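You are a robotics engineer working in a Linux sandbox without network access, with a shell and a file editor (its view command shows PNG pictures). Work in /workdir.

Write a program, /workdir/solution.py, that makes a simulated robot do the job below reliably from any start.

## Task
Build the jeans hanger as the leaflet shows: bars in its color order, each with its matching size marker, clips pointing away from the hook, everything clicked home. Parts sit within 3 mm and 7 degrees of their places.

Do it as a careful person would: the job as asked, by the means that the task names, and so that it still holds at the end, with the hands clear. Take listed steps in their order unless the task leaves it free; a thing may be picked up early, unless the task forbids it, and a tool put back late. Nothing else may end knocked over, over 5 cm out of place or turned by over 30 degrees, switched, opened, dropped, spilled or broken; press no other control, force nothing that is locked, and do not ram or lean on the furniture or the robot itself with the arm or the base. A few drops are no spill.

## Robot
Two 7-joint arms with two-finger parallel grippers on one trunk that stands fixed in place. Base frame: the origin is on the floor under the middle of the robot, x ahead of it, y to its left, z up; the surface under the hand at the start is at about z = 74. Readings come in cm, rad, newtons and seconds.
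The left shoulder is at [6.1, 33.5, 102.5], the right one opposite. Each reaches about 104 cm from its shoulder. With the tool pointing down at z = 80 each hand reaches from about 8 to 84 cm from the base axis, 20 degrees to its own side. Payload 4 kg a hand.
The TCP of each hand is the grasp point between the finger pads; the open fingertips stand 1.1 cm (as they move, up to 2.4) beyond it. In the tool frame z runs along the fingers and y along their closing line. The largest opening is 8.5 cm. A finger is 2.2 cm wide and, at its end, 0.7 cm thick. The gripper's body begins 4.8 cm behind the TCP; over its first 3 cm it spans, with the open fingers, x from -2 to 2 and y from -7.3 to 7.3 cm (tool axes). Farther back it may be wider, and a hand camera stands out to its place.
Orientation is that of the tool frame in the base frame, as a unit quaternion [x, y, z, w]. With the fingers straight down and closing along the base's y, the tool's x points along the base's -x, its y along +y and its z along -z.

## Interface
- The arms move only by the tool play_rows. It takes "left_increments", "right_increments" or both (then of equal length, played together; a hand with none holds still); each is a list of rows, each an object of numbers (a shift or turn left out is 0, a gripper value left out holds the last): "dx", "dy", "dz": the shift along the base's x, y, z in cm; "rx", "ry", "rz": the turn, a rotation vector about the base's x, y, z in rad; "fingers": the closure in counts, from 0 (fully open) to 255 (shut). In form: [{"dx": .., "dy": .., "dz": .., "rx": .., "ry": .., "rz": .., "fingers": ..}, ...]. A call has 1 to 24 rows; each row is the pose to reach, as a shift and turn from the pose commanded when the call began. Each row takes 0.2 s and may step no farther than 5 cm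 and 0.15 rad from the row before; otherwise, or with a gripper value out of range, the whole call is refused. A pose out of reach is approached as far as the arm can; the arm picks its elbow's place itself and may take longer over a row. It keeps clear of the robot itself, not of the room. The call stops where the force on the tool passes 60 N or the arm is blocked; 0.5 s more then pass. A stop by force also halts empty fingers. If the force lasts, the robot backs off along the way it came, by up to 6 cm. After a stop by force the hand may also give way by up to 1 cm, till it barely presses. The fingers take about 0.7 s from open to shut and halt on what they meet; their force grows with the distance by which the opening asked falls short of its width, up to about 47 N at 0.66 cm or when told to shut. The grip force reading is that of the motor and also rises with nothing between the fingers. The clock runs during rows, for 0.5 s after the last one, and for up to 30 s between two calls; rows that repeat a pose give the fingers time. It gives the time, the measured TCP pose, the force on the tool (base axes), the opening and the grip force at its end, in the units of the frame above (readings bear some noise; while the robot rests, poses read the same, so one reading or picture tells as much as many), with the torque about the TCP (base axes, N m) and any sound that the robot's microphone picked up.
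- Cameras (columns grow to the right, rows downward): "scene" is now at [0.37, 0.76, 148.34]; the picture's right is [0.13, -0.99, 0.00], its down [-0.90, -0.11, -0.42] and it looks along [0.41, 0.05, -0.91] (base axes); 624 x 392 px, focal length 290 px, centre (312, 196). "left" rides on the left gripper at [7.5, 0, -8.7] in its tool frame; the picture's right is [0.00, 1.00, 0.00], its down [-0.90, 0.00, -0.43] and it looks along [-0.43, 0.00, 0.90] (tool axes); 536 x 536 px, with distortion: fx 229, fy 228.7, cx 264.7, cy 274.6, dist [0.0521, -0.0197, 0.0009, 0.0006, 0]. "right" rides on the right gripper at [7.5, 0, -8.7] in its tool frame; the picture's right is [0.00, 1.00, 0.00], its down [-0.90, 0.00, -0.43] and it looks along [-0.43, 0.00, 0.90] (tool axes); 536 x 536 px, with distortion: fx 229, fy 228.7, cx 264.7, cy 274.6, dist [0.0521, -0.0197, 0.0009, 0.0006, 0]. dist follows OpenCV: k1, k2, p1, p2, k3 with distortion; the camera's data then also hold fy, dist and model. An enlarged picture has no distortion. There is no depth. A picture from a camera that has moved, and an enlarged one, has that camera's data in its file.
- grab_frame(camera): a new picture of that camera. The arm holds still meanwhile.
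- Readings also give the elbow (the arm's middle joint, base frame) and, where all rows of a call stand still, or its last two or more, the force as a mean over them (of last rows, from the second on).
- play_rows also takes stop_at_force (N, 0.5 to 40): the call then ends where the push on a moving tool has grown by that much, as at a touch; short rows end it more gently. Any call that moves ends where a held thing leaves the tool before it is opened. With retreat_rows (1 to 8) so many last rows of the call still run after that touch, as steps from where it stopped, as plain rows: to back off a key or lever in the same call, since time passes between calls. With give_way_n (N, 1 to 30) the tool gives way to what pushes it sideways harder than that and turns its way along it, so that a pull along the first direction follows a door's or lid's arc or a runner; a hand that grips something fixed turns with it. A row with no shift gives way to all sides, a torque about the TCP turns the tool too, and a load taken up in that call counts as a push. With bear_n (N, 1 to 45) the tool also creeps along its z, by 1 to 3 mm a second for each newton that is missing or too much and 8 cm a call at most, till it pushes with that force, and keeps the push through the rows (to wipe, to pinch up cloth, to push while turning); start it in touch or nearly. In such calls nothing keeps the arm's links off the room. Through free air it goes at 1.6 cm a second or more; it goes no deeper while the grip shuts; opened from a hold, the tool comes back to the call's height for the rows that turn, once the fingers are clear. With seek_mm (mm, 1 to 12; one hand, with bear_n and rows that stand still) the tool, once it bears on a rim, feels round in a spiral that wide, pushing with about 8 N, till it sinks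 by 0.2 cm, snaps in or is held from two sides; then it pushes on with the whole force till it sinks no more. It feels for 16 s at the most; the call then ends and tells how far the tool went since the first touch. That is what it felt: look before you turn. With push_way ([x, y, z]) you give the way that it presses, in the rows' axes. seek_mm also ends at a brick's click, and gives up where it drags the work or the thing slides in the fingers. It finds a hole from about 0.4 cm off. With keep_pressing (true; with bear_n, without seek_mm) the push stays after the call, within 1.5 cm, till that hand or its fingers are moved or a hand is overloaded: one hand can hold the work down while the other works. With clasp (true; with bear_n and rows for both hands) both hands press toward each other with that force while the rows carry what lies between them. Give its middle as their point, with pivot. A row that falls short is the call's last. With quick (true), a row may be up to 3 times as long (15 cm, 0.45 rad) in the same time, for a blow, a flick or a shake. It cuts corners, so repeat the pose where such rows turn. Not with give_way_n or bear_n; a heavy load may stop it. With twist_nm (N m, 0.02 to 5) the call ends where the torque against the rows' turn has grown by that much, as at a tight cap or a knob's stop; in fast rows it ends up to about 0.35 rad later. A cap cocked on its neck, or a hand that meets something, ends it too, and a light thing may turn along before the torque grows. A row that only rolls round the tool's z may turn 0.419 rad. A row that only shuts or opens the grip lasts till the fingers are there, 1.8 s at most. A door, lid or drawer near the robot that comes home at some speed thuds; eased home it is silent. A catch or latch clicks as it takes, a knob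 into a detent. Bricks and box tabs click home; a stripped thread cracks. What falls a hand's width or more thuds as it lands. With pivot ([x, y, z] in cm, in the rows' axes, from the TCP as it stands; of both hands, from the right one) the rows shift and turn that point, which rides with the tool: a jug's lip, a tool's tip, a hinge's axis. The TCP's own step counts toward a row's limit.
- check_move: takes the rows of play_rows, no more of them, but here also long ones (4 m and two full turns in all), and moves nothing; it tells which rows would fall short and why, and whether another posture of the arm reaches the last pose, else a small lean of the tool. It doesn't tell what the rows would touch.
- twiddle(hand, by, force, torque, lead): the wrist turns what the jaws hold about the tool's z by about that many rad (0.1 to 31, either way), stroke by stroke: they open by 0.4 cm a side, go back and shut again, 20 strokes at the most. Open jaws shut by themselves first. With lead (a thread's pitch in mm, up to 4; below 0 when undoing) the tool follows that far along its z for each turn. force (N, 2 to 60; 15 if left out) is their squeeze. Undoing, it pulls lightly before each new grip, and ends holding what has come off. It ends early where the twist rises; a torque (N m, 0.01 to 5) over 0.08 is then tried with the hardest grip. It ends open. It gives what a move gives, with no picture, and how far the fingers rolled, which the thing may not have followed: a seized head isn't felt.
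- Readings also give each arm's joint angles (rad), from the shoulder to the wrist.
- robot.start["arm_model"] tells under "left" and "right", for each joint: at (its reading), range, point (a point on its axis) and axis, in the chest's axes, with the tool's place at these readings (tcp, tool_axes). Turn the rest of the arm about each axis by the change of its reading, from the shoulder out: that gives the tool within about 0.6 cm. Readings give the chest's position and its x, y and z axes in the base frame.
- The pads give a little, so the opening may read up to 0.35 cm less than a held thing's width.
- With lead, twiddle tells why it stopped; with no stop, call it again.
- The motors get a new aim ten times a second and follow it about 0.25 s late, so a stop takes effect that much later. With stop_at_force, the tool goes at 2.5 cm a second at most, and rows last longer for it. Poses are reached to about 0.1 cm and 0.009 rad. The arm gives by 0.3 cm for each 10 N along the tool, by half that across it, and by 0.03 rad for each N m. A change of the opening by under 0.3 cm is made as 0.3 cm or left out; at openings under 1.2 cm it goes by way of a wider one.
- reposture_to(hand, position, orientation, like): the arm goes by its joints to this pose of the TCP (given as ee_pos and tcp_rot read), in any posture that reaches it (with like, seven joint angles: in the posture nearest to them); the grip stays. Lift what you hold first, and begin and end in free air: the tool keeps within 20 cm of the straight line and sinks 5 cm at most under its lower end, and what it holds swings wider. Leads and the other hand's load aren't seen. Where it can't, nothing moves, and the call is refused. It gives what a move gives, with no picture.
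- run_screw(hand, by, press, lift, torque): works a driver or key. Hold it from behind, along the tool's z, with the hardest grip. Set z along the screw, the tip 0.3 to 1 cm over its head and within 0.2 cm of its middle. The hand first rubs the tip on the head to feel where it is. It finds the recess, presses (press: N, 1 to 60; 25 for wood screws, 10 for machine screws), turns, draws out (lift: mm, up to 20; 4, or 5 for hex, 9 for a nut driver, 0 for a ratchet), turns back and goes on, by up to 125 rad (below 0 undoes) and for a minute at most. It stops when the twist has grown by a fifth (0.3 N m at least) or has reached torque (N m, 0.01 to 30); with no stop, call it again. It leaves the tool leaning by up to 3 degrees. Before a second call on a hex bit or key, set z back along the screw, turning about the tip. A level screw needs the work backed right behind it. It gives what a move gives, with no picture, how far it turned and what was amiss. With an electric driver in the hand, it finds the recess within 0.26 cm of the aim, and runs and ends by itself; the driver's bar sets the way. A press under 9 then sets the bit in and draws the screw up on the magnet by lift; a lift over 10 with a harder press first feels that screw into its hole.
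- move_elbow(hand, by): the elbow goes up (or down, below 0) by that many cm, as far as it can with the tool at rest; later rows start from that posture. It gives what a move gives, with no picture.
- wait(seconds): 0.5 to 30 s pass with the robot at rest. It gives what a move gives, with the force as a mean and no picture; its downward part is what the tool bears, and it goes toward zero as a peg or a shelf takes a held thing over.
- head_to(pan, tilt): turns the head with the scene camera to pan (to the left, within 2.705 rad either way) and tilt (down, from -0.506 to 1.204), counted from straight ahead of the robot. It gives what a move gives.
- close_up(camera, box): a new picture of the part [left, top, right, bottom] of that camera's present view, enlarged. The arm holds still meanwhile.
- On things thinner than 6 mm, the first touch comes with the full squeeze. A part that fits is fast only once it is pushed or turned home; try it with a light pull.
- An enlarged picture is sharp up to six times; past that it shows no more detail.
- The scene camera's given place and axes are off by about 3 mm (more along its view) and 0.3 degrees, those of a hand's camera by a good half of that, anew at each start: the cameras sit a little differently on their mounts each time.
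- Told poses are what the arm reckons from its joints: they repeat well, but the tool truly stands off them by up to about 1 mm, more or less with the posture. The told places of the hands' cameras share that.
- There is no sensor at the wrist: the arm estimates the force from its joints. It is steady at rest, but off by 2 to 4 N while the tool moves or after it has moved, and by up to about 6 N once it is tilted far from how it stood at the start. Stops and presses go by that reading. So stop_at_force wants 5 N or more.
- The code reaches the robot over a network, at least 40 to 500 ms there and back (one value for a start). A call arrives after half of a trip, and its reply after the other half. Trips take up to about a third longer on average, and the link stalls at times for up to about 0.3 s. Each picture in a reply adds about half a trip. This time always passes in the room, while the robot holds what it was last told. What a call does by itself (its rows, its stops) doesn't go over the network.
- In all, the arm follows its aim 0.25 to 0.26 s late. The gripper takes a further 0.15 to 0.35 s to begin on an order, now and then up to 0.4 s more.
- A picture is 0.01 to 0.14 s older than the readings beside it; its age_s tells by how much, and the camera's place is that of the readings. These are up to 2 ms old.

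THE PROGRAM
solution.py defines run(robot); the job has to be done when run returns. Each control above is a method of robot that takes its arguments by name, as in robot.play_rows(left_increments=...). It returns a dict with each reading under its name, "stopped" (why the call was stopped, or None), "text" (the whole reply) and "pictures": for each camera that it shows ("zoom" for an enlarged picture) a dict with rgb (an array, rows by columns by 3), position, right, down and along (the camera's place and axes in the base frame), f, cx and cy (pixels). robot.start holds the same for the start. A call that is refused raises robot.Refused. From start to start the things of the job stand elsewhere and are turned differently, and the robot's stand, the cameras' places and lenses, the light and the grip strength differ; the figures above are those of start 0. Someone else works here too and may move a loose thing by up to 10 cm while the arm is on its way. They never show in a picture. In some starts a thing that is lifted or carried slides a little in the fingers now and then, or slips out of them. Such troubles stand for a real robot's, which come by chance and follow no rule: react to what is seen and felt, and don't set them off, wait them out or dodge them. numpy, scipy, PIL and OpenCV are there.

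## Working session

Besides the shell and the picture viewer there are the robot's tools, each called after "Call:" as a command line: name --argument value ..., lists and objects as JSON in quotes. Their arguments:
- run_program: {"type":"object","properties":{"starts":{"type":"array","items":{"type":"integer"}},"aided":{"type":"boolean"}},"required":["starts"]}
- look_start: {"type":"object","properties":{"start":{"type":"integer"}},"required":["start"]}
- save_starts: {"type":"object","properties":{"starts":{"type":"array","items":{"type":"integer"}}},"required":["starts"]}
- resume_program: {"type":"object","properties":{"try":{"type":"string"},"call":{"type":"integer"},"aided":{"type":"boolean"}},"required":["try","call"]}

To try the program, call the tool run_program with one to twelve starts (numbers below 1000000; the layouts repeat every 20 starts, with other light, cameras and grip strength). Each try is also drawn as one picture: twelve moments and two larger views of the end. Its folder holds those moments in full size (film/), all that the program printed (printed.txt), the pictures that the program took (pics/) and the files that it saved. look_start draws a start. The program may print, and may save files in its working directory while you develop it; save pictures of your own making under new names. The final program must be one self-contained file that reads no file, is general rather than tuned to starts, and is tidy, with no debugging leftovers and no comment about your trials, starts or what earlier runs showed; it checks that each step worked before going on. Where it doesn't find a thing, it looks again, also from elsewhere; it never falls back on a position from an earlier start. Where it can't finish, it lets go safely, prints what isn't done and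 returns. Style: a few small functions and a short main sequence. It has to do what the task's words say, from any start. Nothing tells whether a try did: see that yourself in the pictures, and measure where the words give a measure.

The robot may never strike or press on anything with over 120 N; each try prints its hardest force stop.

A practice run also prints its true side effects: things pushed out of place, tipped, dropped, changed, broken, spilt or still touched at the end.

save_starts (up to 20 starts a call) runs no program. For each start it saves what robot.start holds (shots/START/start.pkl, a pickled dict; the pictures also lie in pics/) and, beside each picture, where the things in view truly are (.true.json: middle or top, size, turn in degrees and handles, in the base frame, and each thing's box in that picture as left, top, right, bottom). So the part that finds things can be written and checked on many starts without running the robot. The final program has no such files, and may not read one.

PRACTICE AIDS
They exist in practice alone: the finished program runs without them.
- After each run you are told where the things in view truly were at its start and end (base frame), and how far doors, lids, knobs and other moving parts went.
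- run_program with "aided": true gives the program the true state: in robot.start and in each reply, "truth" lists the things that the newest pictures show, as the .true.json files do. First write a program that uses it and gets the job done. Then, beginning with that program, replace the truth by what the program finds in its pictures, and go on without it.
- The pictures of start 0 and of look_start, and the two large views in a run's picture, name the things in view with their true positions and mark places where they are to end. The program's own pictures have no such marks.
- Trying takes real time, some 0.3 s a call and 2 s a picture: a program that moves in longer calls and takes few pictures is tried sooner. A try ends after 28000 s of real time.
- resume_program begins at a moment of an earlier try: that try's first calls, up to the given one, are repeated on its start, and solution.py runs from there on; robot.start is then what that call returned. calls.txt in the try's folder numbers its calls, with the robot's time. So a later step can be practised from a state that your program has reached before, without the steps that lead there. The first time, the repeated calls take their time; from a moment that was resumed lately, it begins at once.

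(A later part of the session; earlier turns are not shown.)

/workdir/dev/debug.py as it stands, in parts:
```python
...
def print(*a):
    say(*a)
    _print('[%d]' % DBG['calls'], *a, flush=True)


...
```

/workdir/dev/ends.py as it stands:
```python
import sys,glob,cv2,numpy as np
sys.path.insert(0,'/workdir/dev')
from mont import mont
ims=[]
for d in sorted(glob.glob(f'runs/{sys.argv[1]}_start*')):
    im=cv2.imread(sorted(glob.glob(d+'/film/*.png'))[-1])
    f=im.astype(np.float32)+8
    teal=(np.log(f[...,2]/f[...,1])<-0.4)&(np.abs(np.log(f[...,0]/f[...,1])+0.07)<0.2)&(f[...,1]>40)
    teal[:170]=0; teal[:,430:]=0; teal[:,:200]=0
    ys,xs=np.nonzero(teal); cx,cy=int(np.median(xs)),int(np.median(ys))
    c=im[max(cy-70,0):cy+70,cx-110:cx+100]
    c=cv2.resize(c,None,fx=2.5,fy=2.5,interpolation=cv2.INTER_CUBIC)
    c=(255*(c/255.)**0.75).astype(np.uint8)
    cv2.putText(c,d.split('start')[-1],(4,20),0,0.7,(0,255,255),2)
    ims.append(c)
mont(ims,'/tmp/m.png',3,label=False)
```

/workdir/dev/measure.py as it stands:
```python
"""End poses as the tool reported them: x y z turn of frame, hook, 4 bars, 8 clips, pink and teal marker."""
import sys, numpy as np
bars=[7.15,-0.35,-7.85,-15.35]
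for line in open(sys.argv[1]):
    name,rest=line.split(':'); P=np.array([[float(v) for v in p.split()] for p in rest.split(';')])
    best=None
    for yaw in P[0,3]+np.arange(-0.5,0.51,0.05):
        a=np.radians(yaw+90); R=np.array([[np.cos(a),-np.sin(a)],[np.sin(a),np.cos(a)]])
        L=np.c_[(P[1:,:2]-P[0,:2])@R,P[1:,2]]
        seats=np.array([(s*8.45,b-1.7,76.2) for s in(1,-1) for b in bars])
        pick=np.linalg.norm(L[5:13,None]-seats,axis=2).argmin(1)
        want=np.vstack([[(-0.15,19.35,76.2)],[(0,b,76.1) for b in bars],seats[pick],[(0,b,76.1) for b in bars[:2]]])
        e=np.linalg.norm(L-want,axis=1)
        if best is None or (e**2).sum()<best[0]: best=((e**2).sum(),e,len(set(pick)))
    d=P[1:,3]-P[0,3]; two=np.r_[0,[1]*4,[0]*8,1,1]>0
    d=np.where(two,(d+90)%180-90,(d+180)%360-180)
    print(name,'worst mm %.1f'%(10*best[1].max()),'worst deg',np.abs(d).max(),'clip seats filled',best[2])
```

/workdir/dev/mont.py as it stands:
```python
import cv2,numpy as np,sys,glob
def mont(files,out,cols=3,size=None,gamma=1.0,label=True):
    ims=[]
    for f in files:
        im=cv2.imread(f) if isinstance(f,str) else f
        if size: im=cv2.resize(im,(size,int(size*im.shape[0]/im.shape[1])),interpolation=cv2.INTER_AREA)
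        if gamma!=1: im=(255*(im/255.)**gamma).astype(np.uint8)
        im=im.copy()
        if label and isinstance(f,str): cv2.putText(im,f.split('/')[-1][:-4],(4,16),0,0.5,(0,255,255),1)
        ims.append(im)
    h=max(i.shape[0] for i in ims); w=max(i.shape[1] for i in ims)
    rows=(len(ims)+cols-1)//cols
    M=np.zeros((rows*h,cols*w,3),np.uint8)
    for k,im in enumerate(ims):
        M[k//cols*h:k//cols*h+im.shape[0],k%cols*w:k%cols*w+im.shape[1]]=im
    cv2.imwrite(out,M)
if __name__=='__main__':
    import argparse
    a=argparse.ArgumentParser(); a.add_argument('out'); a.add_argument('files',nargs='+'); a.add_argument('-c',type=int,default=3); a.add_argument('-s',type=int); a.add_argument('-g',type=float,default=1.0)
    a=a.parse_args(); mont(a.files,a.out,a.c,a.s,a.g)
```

```bash
cd /workdir && cat > dev/ends_030.txt <<'EOF'
111: 49.8 9.1 75.4 -91;49.9 28.5 76.2 -91;49.9 16.3 76.1 -91;49.8 8.8 76.1 -91;49.8 1.3 76.1 -91;49.7 -6.2 76.1 -91;41.3 7.2 76.2 -90;41.2 -7.8 76.2 -90;41.4 14.7 76.2 -90;58.2 -0.5 76.2 -91;41.2 -0.3 76.2 -91;58.3 7.0 76.2 -91;58.4 14.5 76.2 -91;58.2 -8.0 76.2 -91;49.9 16.3 76.1 90;49.8 8.8 76.1 -90
112: 45.0 8.9 75.4 -90;45.0 28.2 76.2 -90;45.1 16.1 76.1 -90;45.0 8.6 76.1 -90;45.0 1.1 76.1 -90;44.9 -6.4 76.1 -90;36.4 -8.1 76.2 -91;53.4 -0.7 76.2 -90;36.5 6.9 76.2 -91;53.5 6.8 76.2 -91;53.6 14.3 76.2 -90;36.6 14.4 76.2 -90;53.4 -8.2 76.2 -90;36.4 -0.6 76.2 -91;45.1 16.1 76.1 -90;45.0 8.6 76.1 90
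113: 39.8 -0.9 75.4 -91;39.9 18.4 76.2 -91;39.9 6.3 76.1 -91;39.8 -1.2 76.1 -91;39.7 -8.7 76.1 -91;39.7 -16.2 76.1 -91;48.3 -3.0 76.2 -90;31.2 -17.9 76.2 -90;48.4 4.5 76.2 -91;48.2 -10.5 76.2 -91;31.3 -2.9 76.2 -90;48.2 -18.0 76.2 -91;31.2 -10.4 76.2 -90;31.4 4.6 76.2 -91;39.9 6.3 76.1 -91;39.8 -1.2 76.1 89
115: 50.2 -1.3 75.4 -90;49.9 18.1 76.2 -90;50.1 5.9 76.1 -90;50.2 -1.6 76.1 -90;50.2 -9.1 76.1 -90;50.3 -16.6 76.1 -90;41.7 4.1 76.2 -90;41.8 -18.4 76.2 -90;41.7 -3.4 76.2 -90;58.7 -10.8 76.2 -90;58.8 -18.3 76.2 -90;41.7 -10.9 76.2 -90;58.7 4.2 76.2 -90;58.7 -3.3 76.2 -90;50.1 5.9 76.1 -89;50.2 -1.6 76.1 90
116: 54.9 9.2 75.4 -90;54.8 28.5 76.2 -90;54.9 16.3 76.1 -90;54.9 8.8 76.1 -90;54.9 1.3 76.1 -90;54.9 -6.2 76.1 -90;46.4 7.1 76.2 -90;46.4 -0.4 76.2 -90;46.4 -7.9 76.2 -90;63.4 7.2 76.2 -90;63.5 -7.8 76.2 -90;46.4 14.6 76.2 -90;63.4 14.6 76.2 -90;63.4 -0.3 76.2 -90;54.9 16.3 76.1 90;54.9 8.8 76.1 -90
117: 49.9 -1.0 75.4 -90;49.9 18.4 76.2 -90;50.0 6.2 76.1 90;49.9 -1.3 76.1 -90;49.9 -8.8 76.1 -90;49.9 -16.3 76.1 -90;58.4 -10.5 76.2 -90;58.5 4.5 76.2 -91;41.5 4.5 76.2 -90;58.4 -3.0 76.2 -90;41.4 -3.0 76.2 -90;41.4 -10.5 76.2 -90;41.4 -18.0 76.2 -90;58.4 -18.0 76.2 -90;50.0 6.2 76.1 -90;49.9 -1.3 76.1 90
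118: 45.0 9.0 75.4 -90;45.0 28.3 76.2 -90;45.1 16.1 76.1 -90;45.0 8.6 76.1 90;45.0 1.1 76.1 90;44.9 -6.4 76.1 -90;36.6 14.5 76.2 -90;36.4 -8.0 76.2 -90;36.4 -0.5 76.2 -91;53.4 -8.1 76.2 -90;53.6 14.4 76.2 -90;36.5 7.0 76.2 -91;53.5 -0.6 76.2 -90;53.5 6.9 76.2 -90;45.1 16.1 76.1 90;45.0 8.6 76.1 -90
119: 40.1 9.3 75.4 -90;39.9 28.6 76.2 -90;40.1 16.4 76.1 -90;40.1 8.9 76.1 -90;40.1 1.4 76.1 -90;40.2 -6.1 76.1 -90;48.7 -7.8 76.2 -90;31.6 14.7 76.2 -90;31.7 -7.8 76.2 -90;48.6 14.7 76.2 -90;48.6 -0.3 76.2 -90;31.6 7.2 76.2 -90;48.6 7.2 76.2 -90;31.6 -0.3 76.2 -90;40.1 16.4 76.1 -90;40.1 8.9 76.1 -90
4203: 40.3 9.0 75.4 -91;40.3 28.3 76.2 -90;40.3 16.2 76.1 -91;40.3 8.7 76.1 -90;40.2 1.2 76.1 -91;40.1 -6.3 76.1 -91;48.7 6.9 76.2 -91;31.8 14.5 76.2 -90;31.7 -0.5 76.2 -91;31.7 7.0 76.2 -91;48.8 14.4 76.2 -91;31.6 -8.0 76.2 -91;48.7 -0.6 76.2 -91;48.6 -8.1 76.2 -91;40.3 16.2 76.1 -91;40.3 8.7 76.1 90
51708: 50.2 13.9 75.4 -90;49.9 33.3 76.2 -90;50.1 21.1 76.1 -90;50.2 13.6 76.1 -90;50.3 6.1 76.1 -90;50.3 -1.4 76.1 -90;58.8 -3.0 76.2 -90;41.7 19.3 76.2 -90;58.7 19.5 76.2 -90;41.8 -3.2 76.2 -90;58.7 12.0 76.2 -90;41.8 4.3 76.2 -89;41.7 11.8 76.2 -89;58.8 4.5 76.2 -90;50.1 21.1 76.1 -89;50.2 13.6 76.1 -89
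730014: 39.6 4.1 75.4 -91;39.7 23.4 76.2 -91;39.7 11.2 76.1 -91;39.6 3.7 76.1 -91;39.5 -3.8 76.1 -91;39.4 -11.3 76.1 -91;30.9 -12.9 76.2 -91;48.2 9.4 76.2 -91;31.2 9.6 76.2 -91;47.9 -13.1 76.2 -91;48.0 -5.6 76.2 -91;31.0 -5.4 76.2 -91;31.1 2.1 76.2 -91;48.1 1.9 76.2 -90;39.7 11.2 76.1 -91;39.6 3.7 76.1 89
902345: 45.0 4.3 75.4 -92;45.4 23.6 76.2 -92;45.2 11.5 76.1 -92;45.0 4.0 76.1 -92;44.8 -3.5 76.1 -92;44.6 -11.0 76.1 -92;53.7 9.5 76.2 -92;53.2 -5.5 76.2 -92;36.0 -12.5 76.2 -92;36.2 -5.0 76.2 -92;36.7 10.0 76.2 -92;53.5 2.0 76.2 -92;53.0 -13.0 76.2 -92;36.5 2.5 76.2 -92;45.2 11.5 76.1 88;45.0 4.0 76.1 88
EOF
python3 dev/measure.py dev/ends_030.txt; rm -f /tmp/m.png; python3 dev/ends.py 030; cat runs/030_start730014/printed.txt; awk '{print $4}' runs/030_start730014/calls.txt | sort | uniq -c; awk 'NF>4' runs/030_start730014/calls.txt | head -20; grep -n "reposture\|close_up" runs/030_start730014/calls.txt | awk '{printf "%s:%s:%s ", $1,$2,substr($4,1,1)}' | fold -w 200
```

```text
111 worst mm 1.2 worst deg 1.0 clip seats filled 8
112 worst mm 1.1 worst deg 1.0 clip seats filled 8
113 worst mm 1.1 worst deg 1.0 clip seats filled 8
115 worst mm 1.1 worst deg 1.0 clip seats filled 8
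116 worst mm 1.3 worst deg 0.0 clip seats filled 8
117 worst mm 1.5 worst deg 1.0 clip seats filled 8
118 worst mm 1.2 worst deg 1.0 clip seats filled 8
119 worst mm 1.3 worst deg 0.0 clip seats filled 8
4203 worst mm 1.3 worst deg 1.0 clip seats filled 8
51708 worst mm 1.2 worst deg 1.0 clip seats filled 8
730014 worst mm 1.0 worst deg 1.0 clip seats filled 8
902345 worst mm 1.1 worst deg 0.0 clip seats filled 8
Looking again: the teal bar slipped out of the fingers.
Looking again: the black clip slipped out of the fingers.
Looking again: the right arm was stopped on its way.
The hanger is built.
     87 check_move
    153 close_up
      1 grab_frame
      1 head_to
    589 play_rows
     48 reposture_to
1:1:3.3:r 2:2:7.7:r 5:5:9.1:c 6:6:9.5:c 7:7:9.7:c 8:8:14.0:r 9:9:14.1:c 10:10:16.0:r 11:11:16.1:c 12:12:17.7:r 13:13:17.8:c 14:14:22.3:r 16:16:26.3:c 18:18:28.6:c 19:19:29.1:c 21:21:44.9:r 22:22:47.9:
r 23:23:48.0:c 24:24:49.5:r 25:25:49.6:c 26:26:51.2:r 27:27:51.3:c 28:28:57.5:r 30:30:61.5:c 32:32:64.0:c 33:33:64.5:c 35:35:80.9:r 36:36:81.0:c 37:37:81.4:c 38:38:81.6:c 39:39:81.8:c 40:40:82.1:c 41:
41:82.5:c 42:42:82.7:c 43:43:83.1:c 44:44:83.9:c 45:45:84.6:c 46:46:85.4:c 47:47:86.3:c 48:48:87.7:c 49:49:90.6:c 50:50:92.2:c 51:51:95.3:c 52:52:98.5:c 53:53:101.6:c 54:54:103.0:c 55:55:104.3:c 56:56
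:105.3:c 57:57:107.3:c 58:58:109.2:c 59:59:111.2:c 60:60:118.9:r 63:63:123.6:c 72:72:134.2:c 73:73:134.3:c 110:110:197.1:r 111:111:203.9:r 114:114:207.0:c 124:124:235.2:c 131:131:242.3:c 134:134:258.4
:r 140:140:269.1:c 143:143:285.0:r 146:146:289.1:c 147:147:289.2:c 161:161:313.0:r 162:162:319.8:r 165:165:323.0:c 172:172:330.1:c 175:175:341.0:r 176:176:341.1:c 177:177:341.4:c 178:178:341.7:c 179:1
79:342.0:c 180:180:342.7:c 181:181:343.4:c 182:182:344.1:c 183:183:345.5:c 184:184:348.2:c 185:185:349.4:c 186:186:351.9:c 187:187:354.5:c 188:188:357.3:c 189:189:358.7:c 190:190:360.0:c 191:191:360.8
:c 192:192:362.4:c 193:193:364.1:c 194:194:372.4:r 197:197:375.1:c 204:204:382.6:c 206:206:393.5:r 213:213:409.6:c 215:215:419.5:r 217:217:427.4:r 223:223:437.6:c 226:226:453.4:r 229:229:458.0:c 230:2
30:458.1:c 245:245:476.0:c 252:252:483.0:c 255:255:487.9:c 256:256:488.1:c 285:285:520.3:c 292:292:527.2:c 295:295:533.2:c 296:296:533.3:c 310:310:559.0:r 311:311:565.7:r 315:315:572.2:c 330:330:599.4
:c 339:339:612.0:c 340:340:612.2:c 355:355:633.6:c 370:370:670.8:r 371:371:677.5:r 374:374:682.9:c 383:383:696.3:c 384:384:696.4:c 393:393:718.9:r 394:394:725.7:r 397:397:730.0:c 414:414:755.2:c 417:4
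17:760.2:c 426:426:771.9:c 427:427:772.0:c 443:443:795.9:c 460:460:821.4:c 463:463:826.5:c 472:472:839.1:c 473:473:839.2:c 490:490:862.6:c 506:506:892.7:c 515:515:912.5:r 516:516:912.6:c 517:517:912.9
:c 518:518:913.2:c 519:519:913.7:c 520:520:916.5:c 521:521:919.0:c 522:522:920.3:c 523:523:921.6:c 524:524:922.3:c 525:525:923.5:c 526:526:924.8:c 527:527:933.5:r 531:531:941.2:c 547:547:969.3:c 556:5
56:982.0:c 557:557:982.1:c 574:574:1005.5:c 590:590:1034.8:c 599:599:1047.7:c 600:600:1047.8:c 618:618:1077.7:c 633:633:1107.3:r 634:634:1114.0:r 637:637:1118.9:c 639:639:1130.4:r 640:640:1137.2:r 649
:649:1150.2:c 650:650:1150.3:c 665:665:1171.5:c 676:676:1200.4:r 677:677:1200.4:c 678:678:1200.7:c 679:679:1201.0:c 680:680:1201.4:c 681:681:1202.2:c 682:682:1203.6:c 683:683:1204.9:c 684:684:1206.2:c
 685:685:1214.3:r 688:688:1219.6:c 703:703:1244.4:c 712:712:1257.2:c 713:713:1257.3:c 728:728:1275.1:c 737:737:1286.7:c 738:738:1286.8:c 754:754:1307.6:c 757:757:1310.8:c 766:766:1323.2:c 767:767:1323
.3:c 782:782:1348.3:r 783:783:1355.0:r 791:791:1363.7:r 792:792:1370.5:r 795:795:1373.2:c 797:797:1383.8:r 798:798:1390.6:r 806:806:1397.3:c 815:815:1413.4:r 816:816:1420.2:r 830:830:1440.0:c 839:839:
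1451.3:c 840:840:1451.5:c 855:855:1469.8:c 864:864:1481.6:c 865:865:1481.7:c 879:879:1505.4:r 
```

View /tmp/m.png

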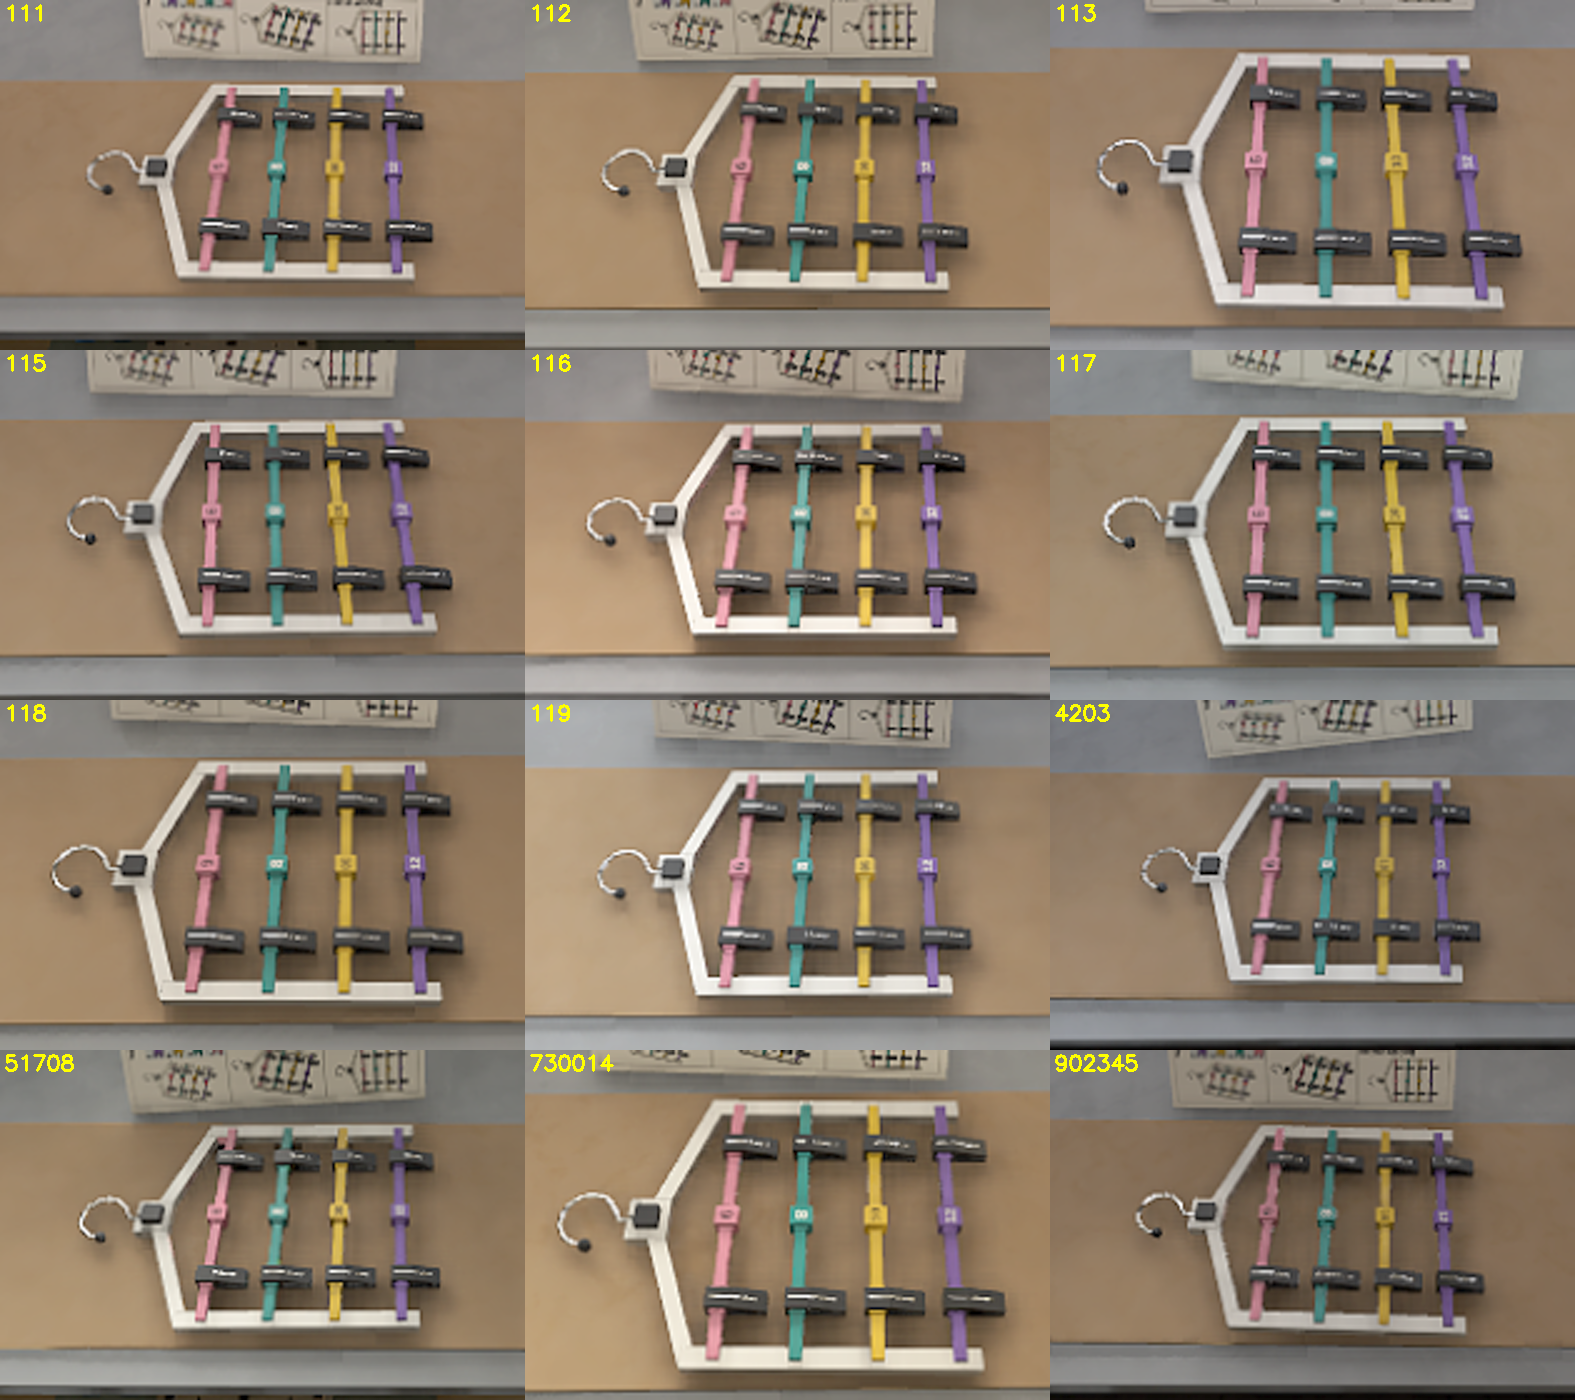

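View /workdir/runs/030_start730014/film.png

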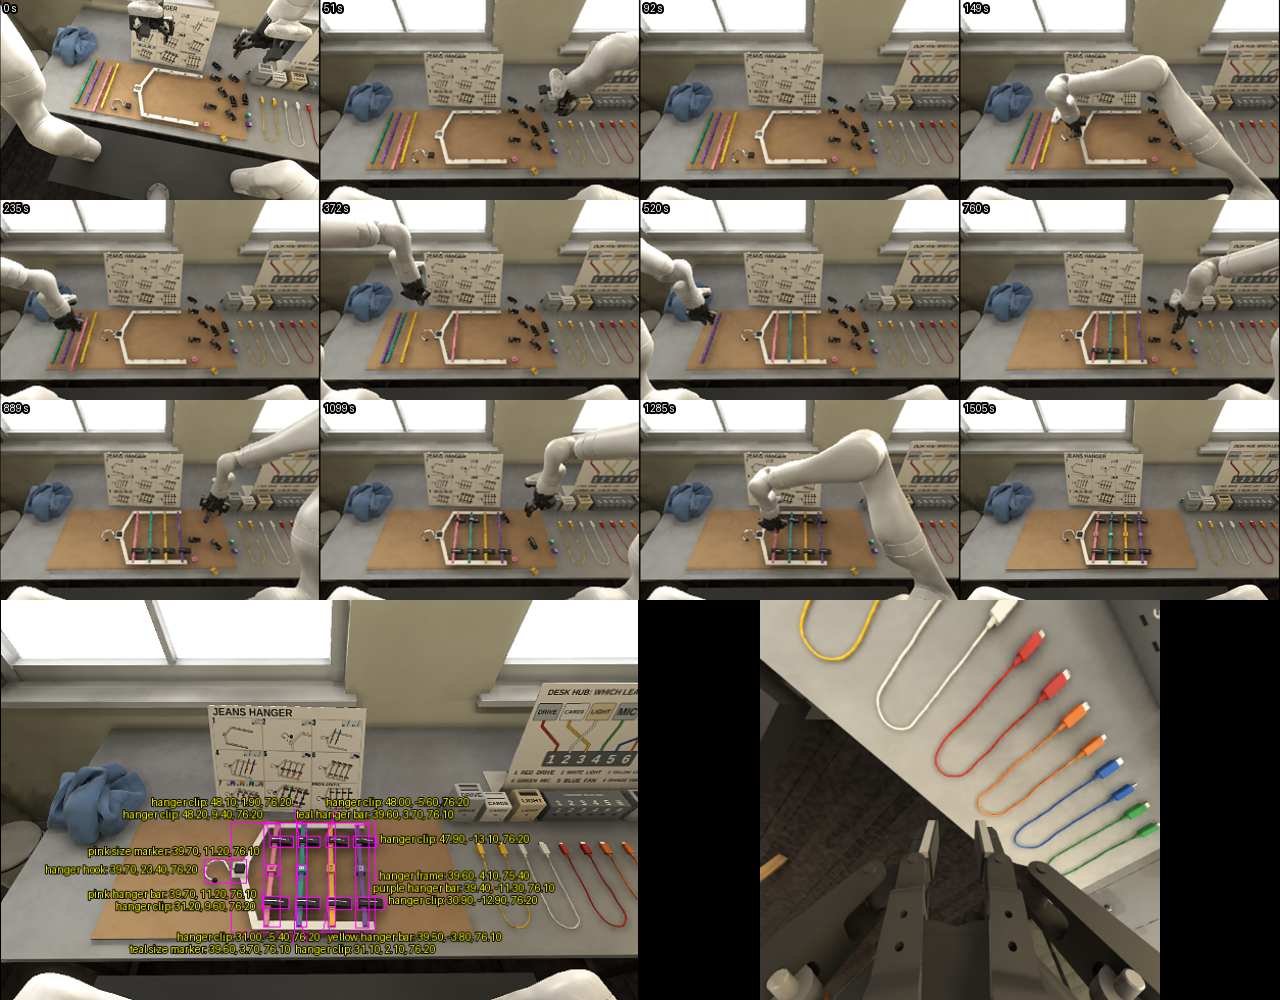

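```bash
cd /workdir && sed -n 663,677p runs/030_start730014/calls.txt; cmp solution.py dev/solution_029.py && echo same; ls dev
```

```text
663 1169.9 s play_rows
664 1171.5 s play_rows
665 1171.5 s close_up
666 1174.1 s check_move
667 1175.3 s play_rows
668 1176.0 s play_rows
669 1178.0 s play_rows
670 1179.8 s play_rows
671 1181.0 s play_rows
672 1184.5 s play_rows
673 1187.3 s play_rows
674 1191.8 s play_rows
675 1193.4 s play_rows
676 1200.4 s reposture_to
677 1200.4 s close_up
same
build.sh
cache
chaos.py
crowd.py
data.py
debug.py
e1.py
e2.py
e3.py
e4.py
e5.py
e6.py
e7.py
e8.py
e9.py
ends.py
ends_029.txt
ends_030.txt
explib.py
explib2.py
explib3.py
f1.py
f2.py
f3.py
f4.py
f5.py
final.sh
fitdims.py
kin.py
log.sh
meas.py
measure.py
mont.py
p1.py
p2.py
rough.py
solution_016.py
solution_029.py
src_016
src_024
src_025
src_026
src_029
sum.sh
t_bars.py
t_case.py
t_free.py
t_held.py
t_look.py
t_look2.py
t_look3.py
t_near.py
t_opts.py
t_plan.py
t_reach.py
t_replan.py
t_roll.py
t_stand.py
t_survey.py
t_wire.py
t_wire2.py
topview.py
unused.py
x_reach.py
```

```bash
cd /workdir && cat > solution.py <<'EOF'
def run(robot):
    print(robot.start["text"][:1800])
EOF
```

```text
(no output)
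```

Call:
resume_program --try "030_start730014" --call 672

```text
start 730014: the program ran to its end; ended at 1185 s after 0 calls; force stops 0; side effects: none; picture: runs/031_start730014/film.png
truly, at the start (base frame, cm): hanger frame middle [40.1, 4.4, 75.4], turned -90.0 degrees; hanger hook middle [29.5, 26.1, 75.7], turned -90.0 degrees; pink hanger bar middle [37.3, 38.1, 75.3], turned 90.0 degrees; teal hanger bar middle [40.1, 48.5, 75.3], turned -90.0 degrees; yellow hanger bar middle [40.1, 35.0, 75.3], turned -90.0 degrees; purple hanger bar middle [40.1, 44.0, 75.3], turned -90.0 degrees; hanger clip middle [63.6, -20.7, 75.0], turned 43.0 degrees; hanger clip middle [36.9, -18.2, 75.6], turned -99.0 degrees; hanger clip middle [46.4, -24.1, 75.6], turned -147.0 degrees; hanger clip middle [54.4, -20.1, 75.6], turned -111.0 degrees; hanger clip middle [34.2, -28.2, 75.6], turned -146.0 degrees; hanger clip middle [42.2, -29.7, 75.6], turned 11.0 degrees; hanger clip middle [44.5, -35.7, 75.6], turned -1.0 degrees; hanger clip middle [56.2, -29.9, 75.6], turned -130.0 degrees; pink size marker middle [27.2, -16.7, 75.7], turned -76.0 degrees; teal size marker middle [35.8, -36.6, 75.4], turned 135.0 degrees
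truly, at the end (base frame, cm): hanger frame middle [39.6, 4.1, 75.4], turned -91.0 degrees; hanger hook middle [39.7, 23.5, 76.2], turned -91.0 degrees; pink hanger bar middle [39.7, 11.3, 76.1], turned -91.0 degrees; teal hanger bar middle [39.6, 3.8, 76.1], turned -91.0 degrees; yellow hanger bar middle [39.5, -3.7, 76.1], turned -91.0 degrees; purple hanger bar middle [39.4, -11.2, 76.1], turned -91.0 degrees; hanger clip middle [30.9, -12.8, 76.2], turned -91.0 degrees; hanger clip middle [48.2, 9.5, 76.2], turned -91.0 degrees; hanger clip middle [31.2, 9.7, 76.2], turned -91.0 degrees; hanger clip middle [50.0, -23.6, 75.6], turned 180.0 degrees; hanger clip middle [48.0, -5.5, 76.2], turned -91.0 degrees; hanger clip middle [31.0, -5.3, 76.2], turned -91.0 degrees; hanger clip middle [31.1, 2.2, 76.2], turned -91.0 degrees; hanger clip middle [48.1, 2.0, 76.2], turned -90.0 degrees; pink size marker middle [27.3, -16.6, 75.7], turned -76.0 degrees; teal size marker middle [35.9, -36.5, 75.4], turned 135.0 degrees
clock: 1184.5
left_ee_pos: [27.98, 71.98, 95.65]
left_tcp_rot: [0.923, -0.384, 0.0, 0.001]
left_force: [0.8, -0.7, -1.0]
left_wrist_torque: [-0.01, 0.02, 0.03]
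left_finger_gap: 6.99
left_grasp_force: 0.1
left_joint angles: [-1.26, 0.435, -0.288, 1.627, 0.133, 1.103, 1.726]
left_elbow: [10.8, 49.91, 140.7]
right_ee_pos: [49.27, -25.54, 82.11]
right_tcp_rot: [0.833, 0.553, 0.0, 0.001]
right_force: [0.0, 0.7, 0.2]
right_wrist_torque: [-0.12, 0.23, -0.01]
right_finger_gap: 4.32
right_grasp_force: 2.0
right_joint angles: [-0.297, 0.733, -0.719, 1.827, 0.644, 0.829, 0.424]
right_elbow: [32.41, -41.81, 134.0]
right joints allow a turn about the tool's z of: [5.061, -3.142]
chest position: [-0.01, -0.01, 102.5]
chest axes: [[1.0, 0.0, 0.0001], [0.0, 1.0, 0.0], [-0.0001, 0.0, 1.0]]
head pan, tilt: [0.0, 0.89]
stopped in row 15 (right hand): the held thing left the tool; the commanded pose is now the measured one
```

```bash
cd /workdir && cp dev/solution_029.py solution.py && wc -l solution.py
```

```text
1674 solution.py
```

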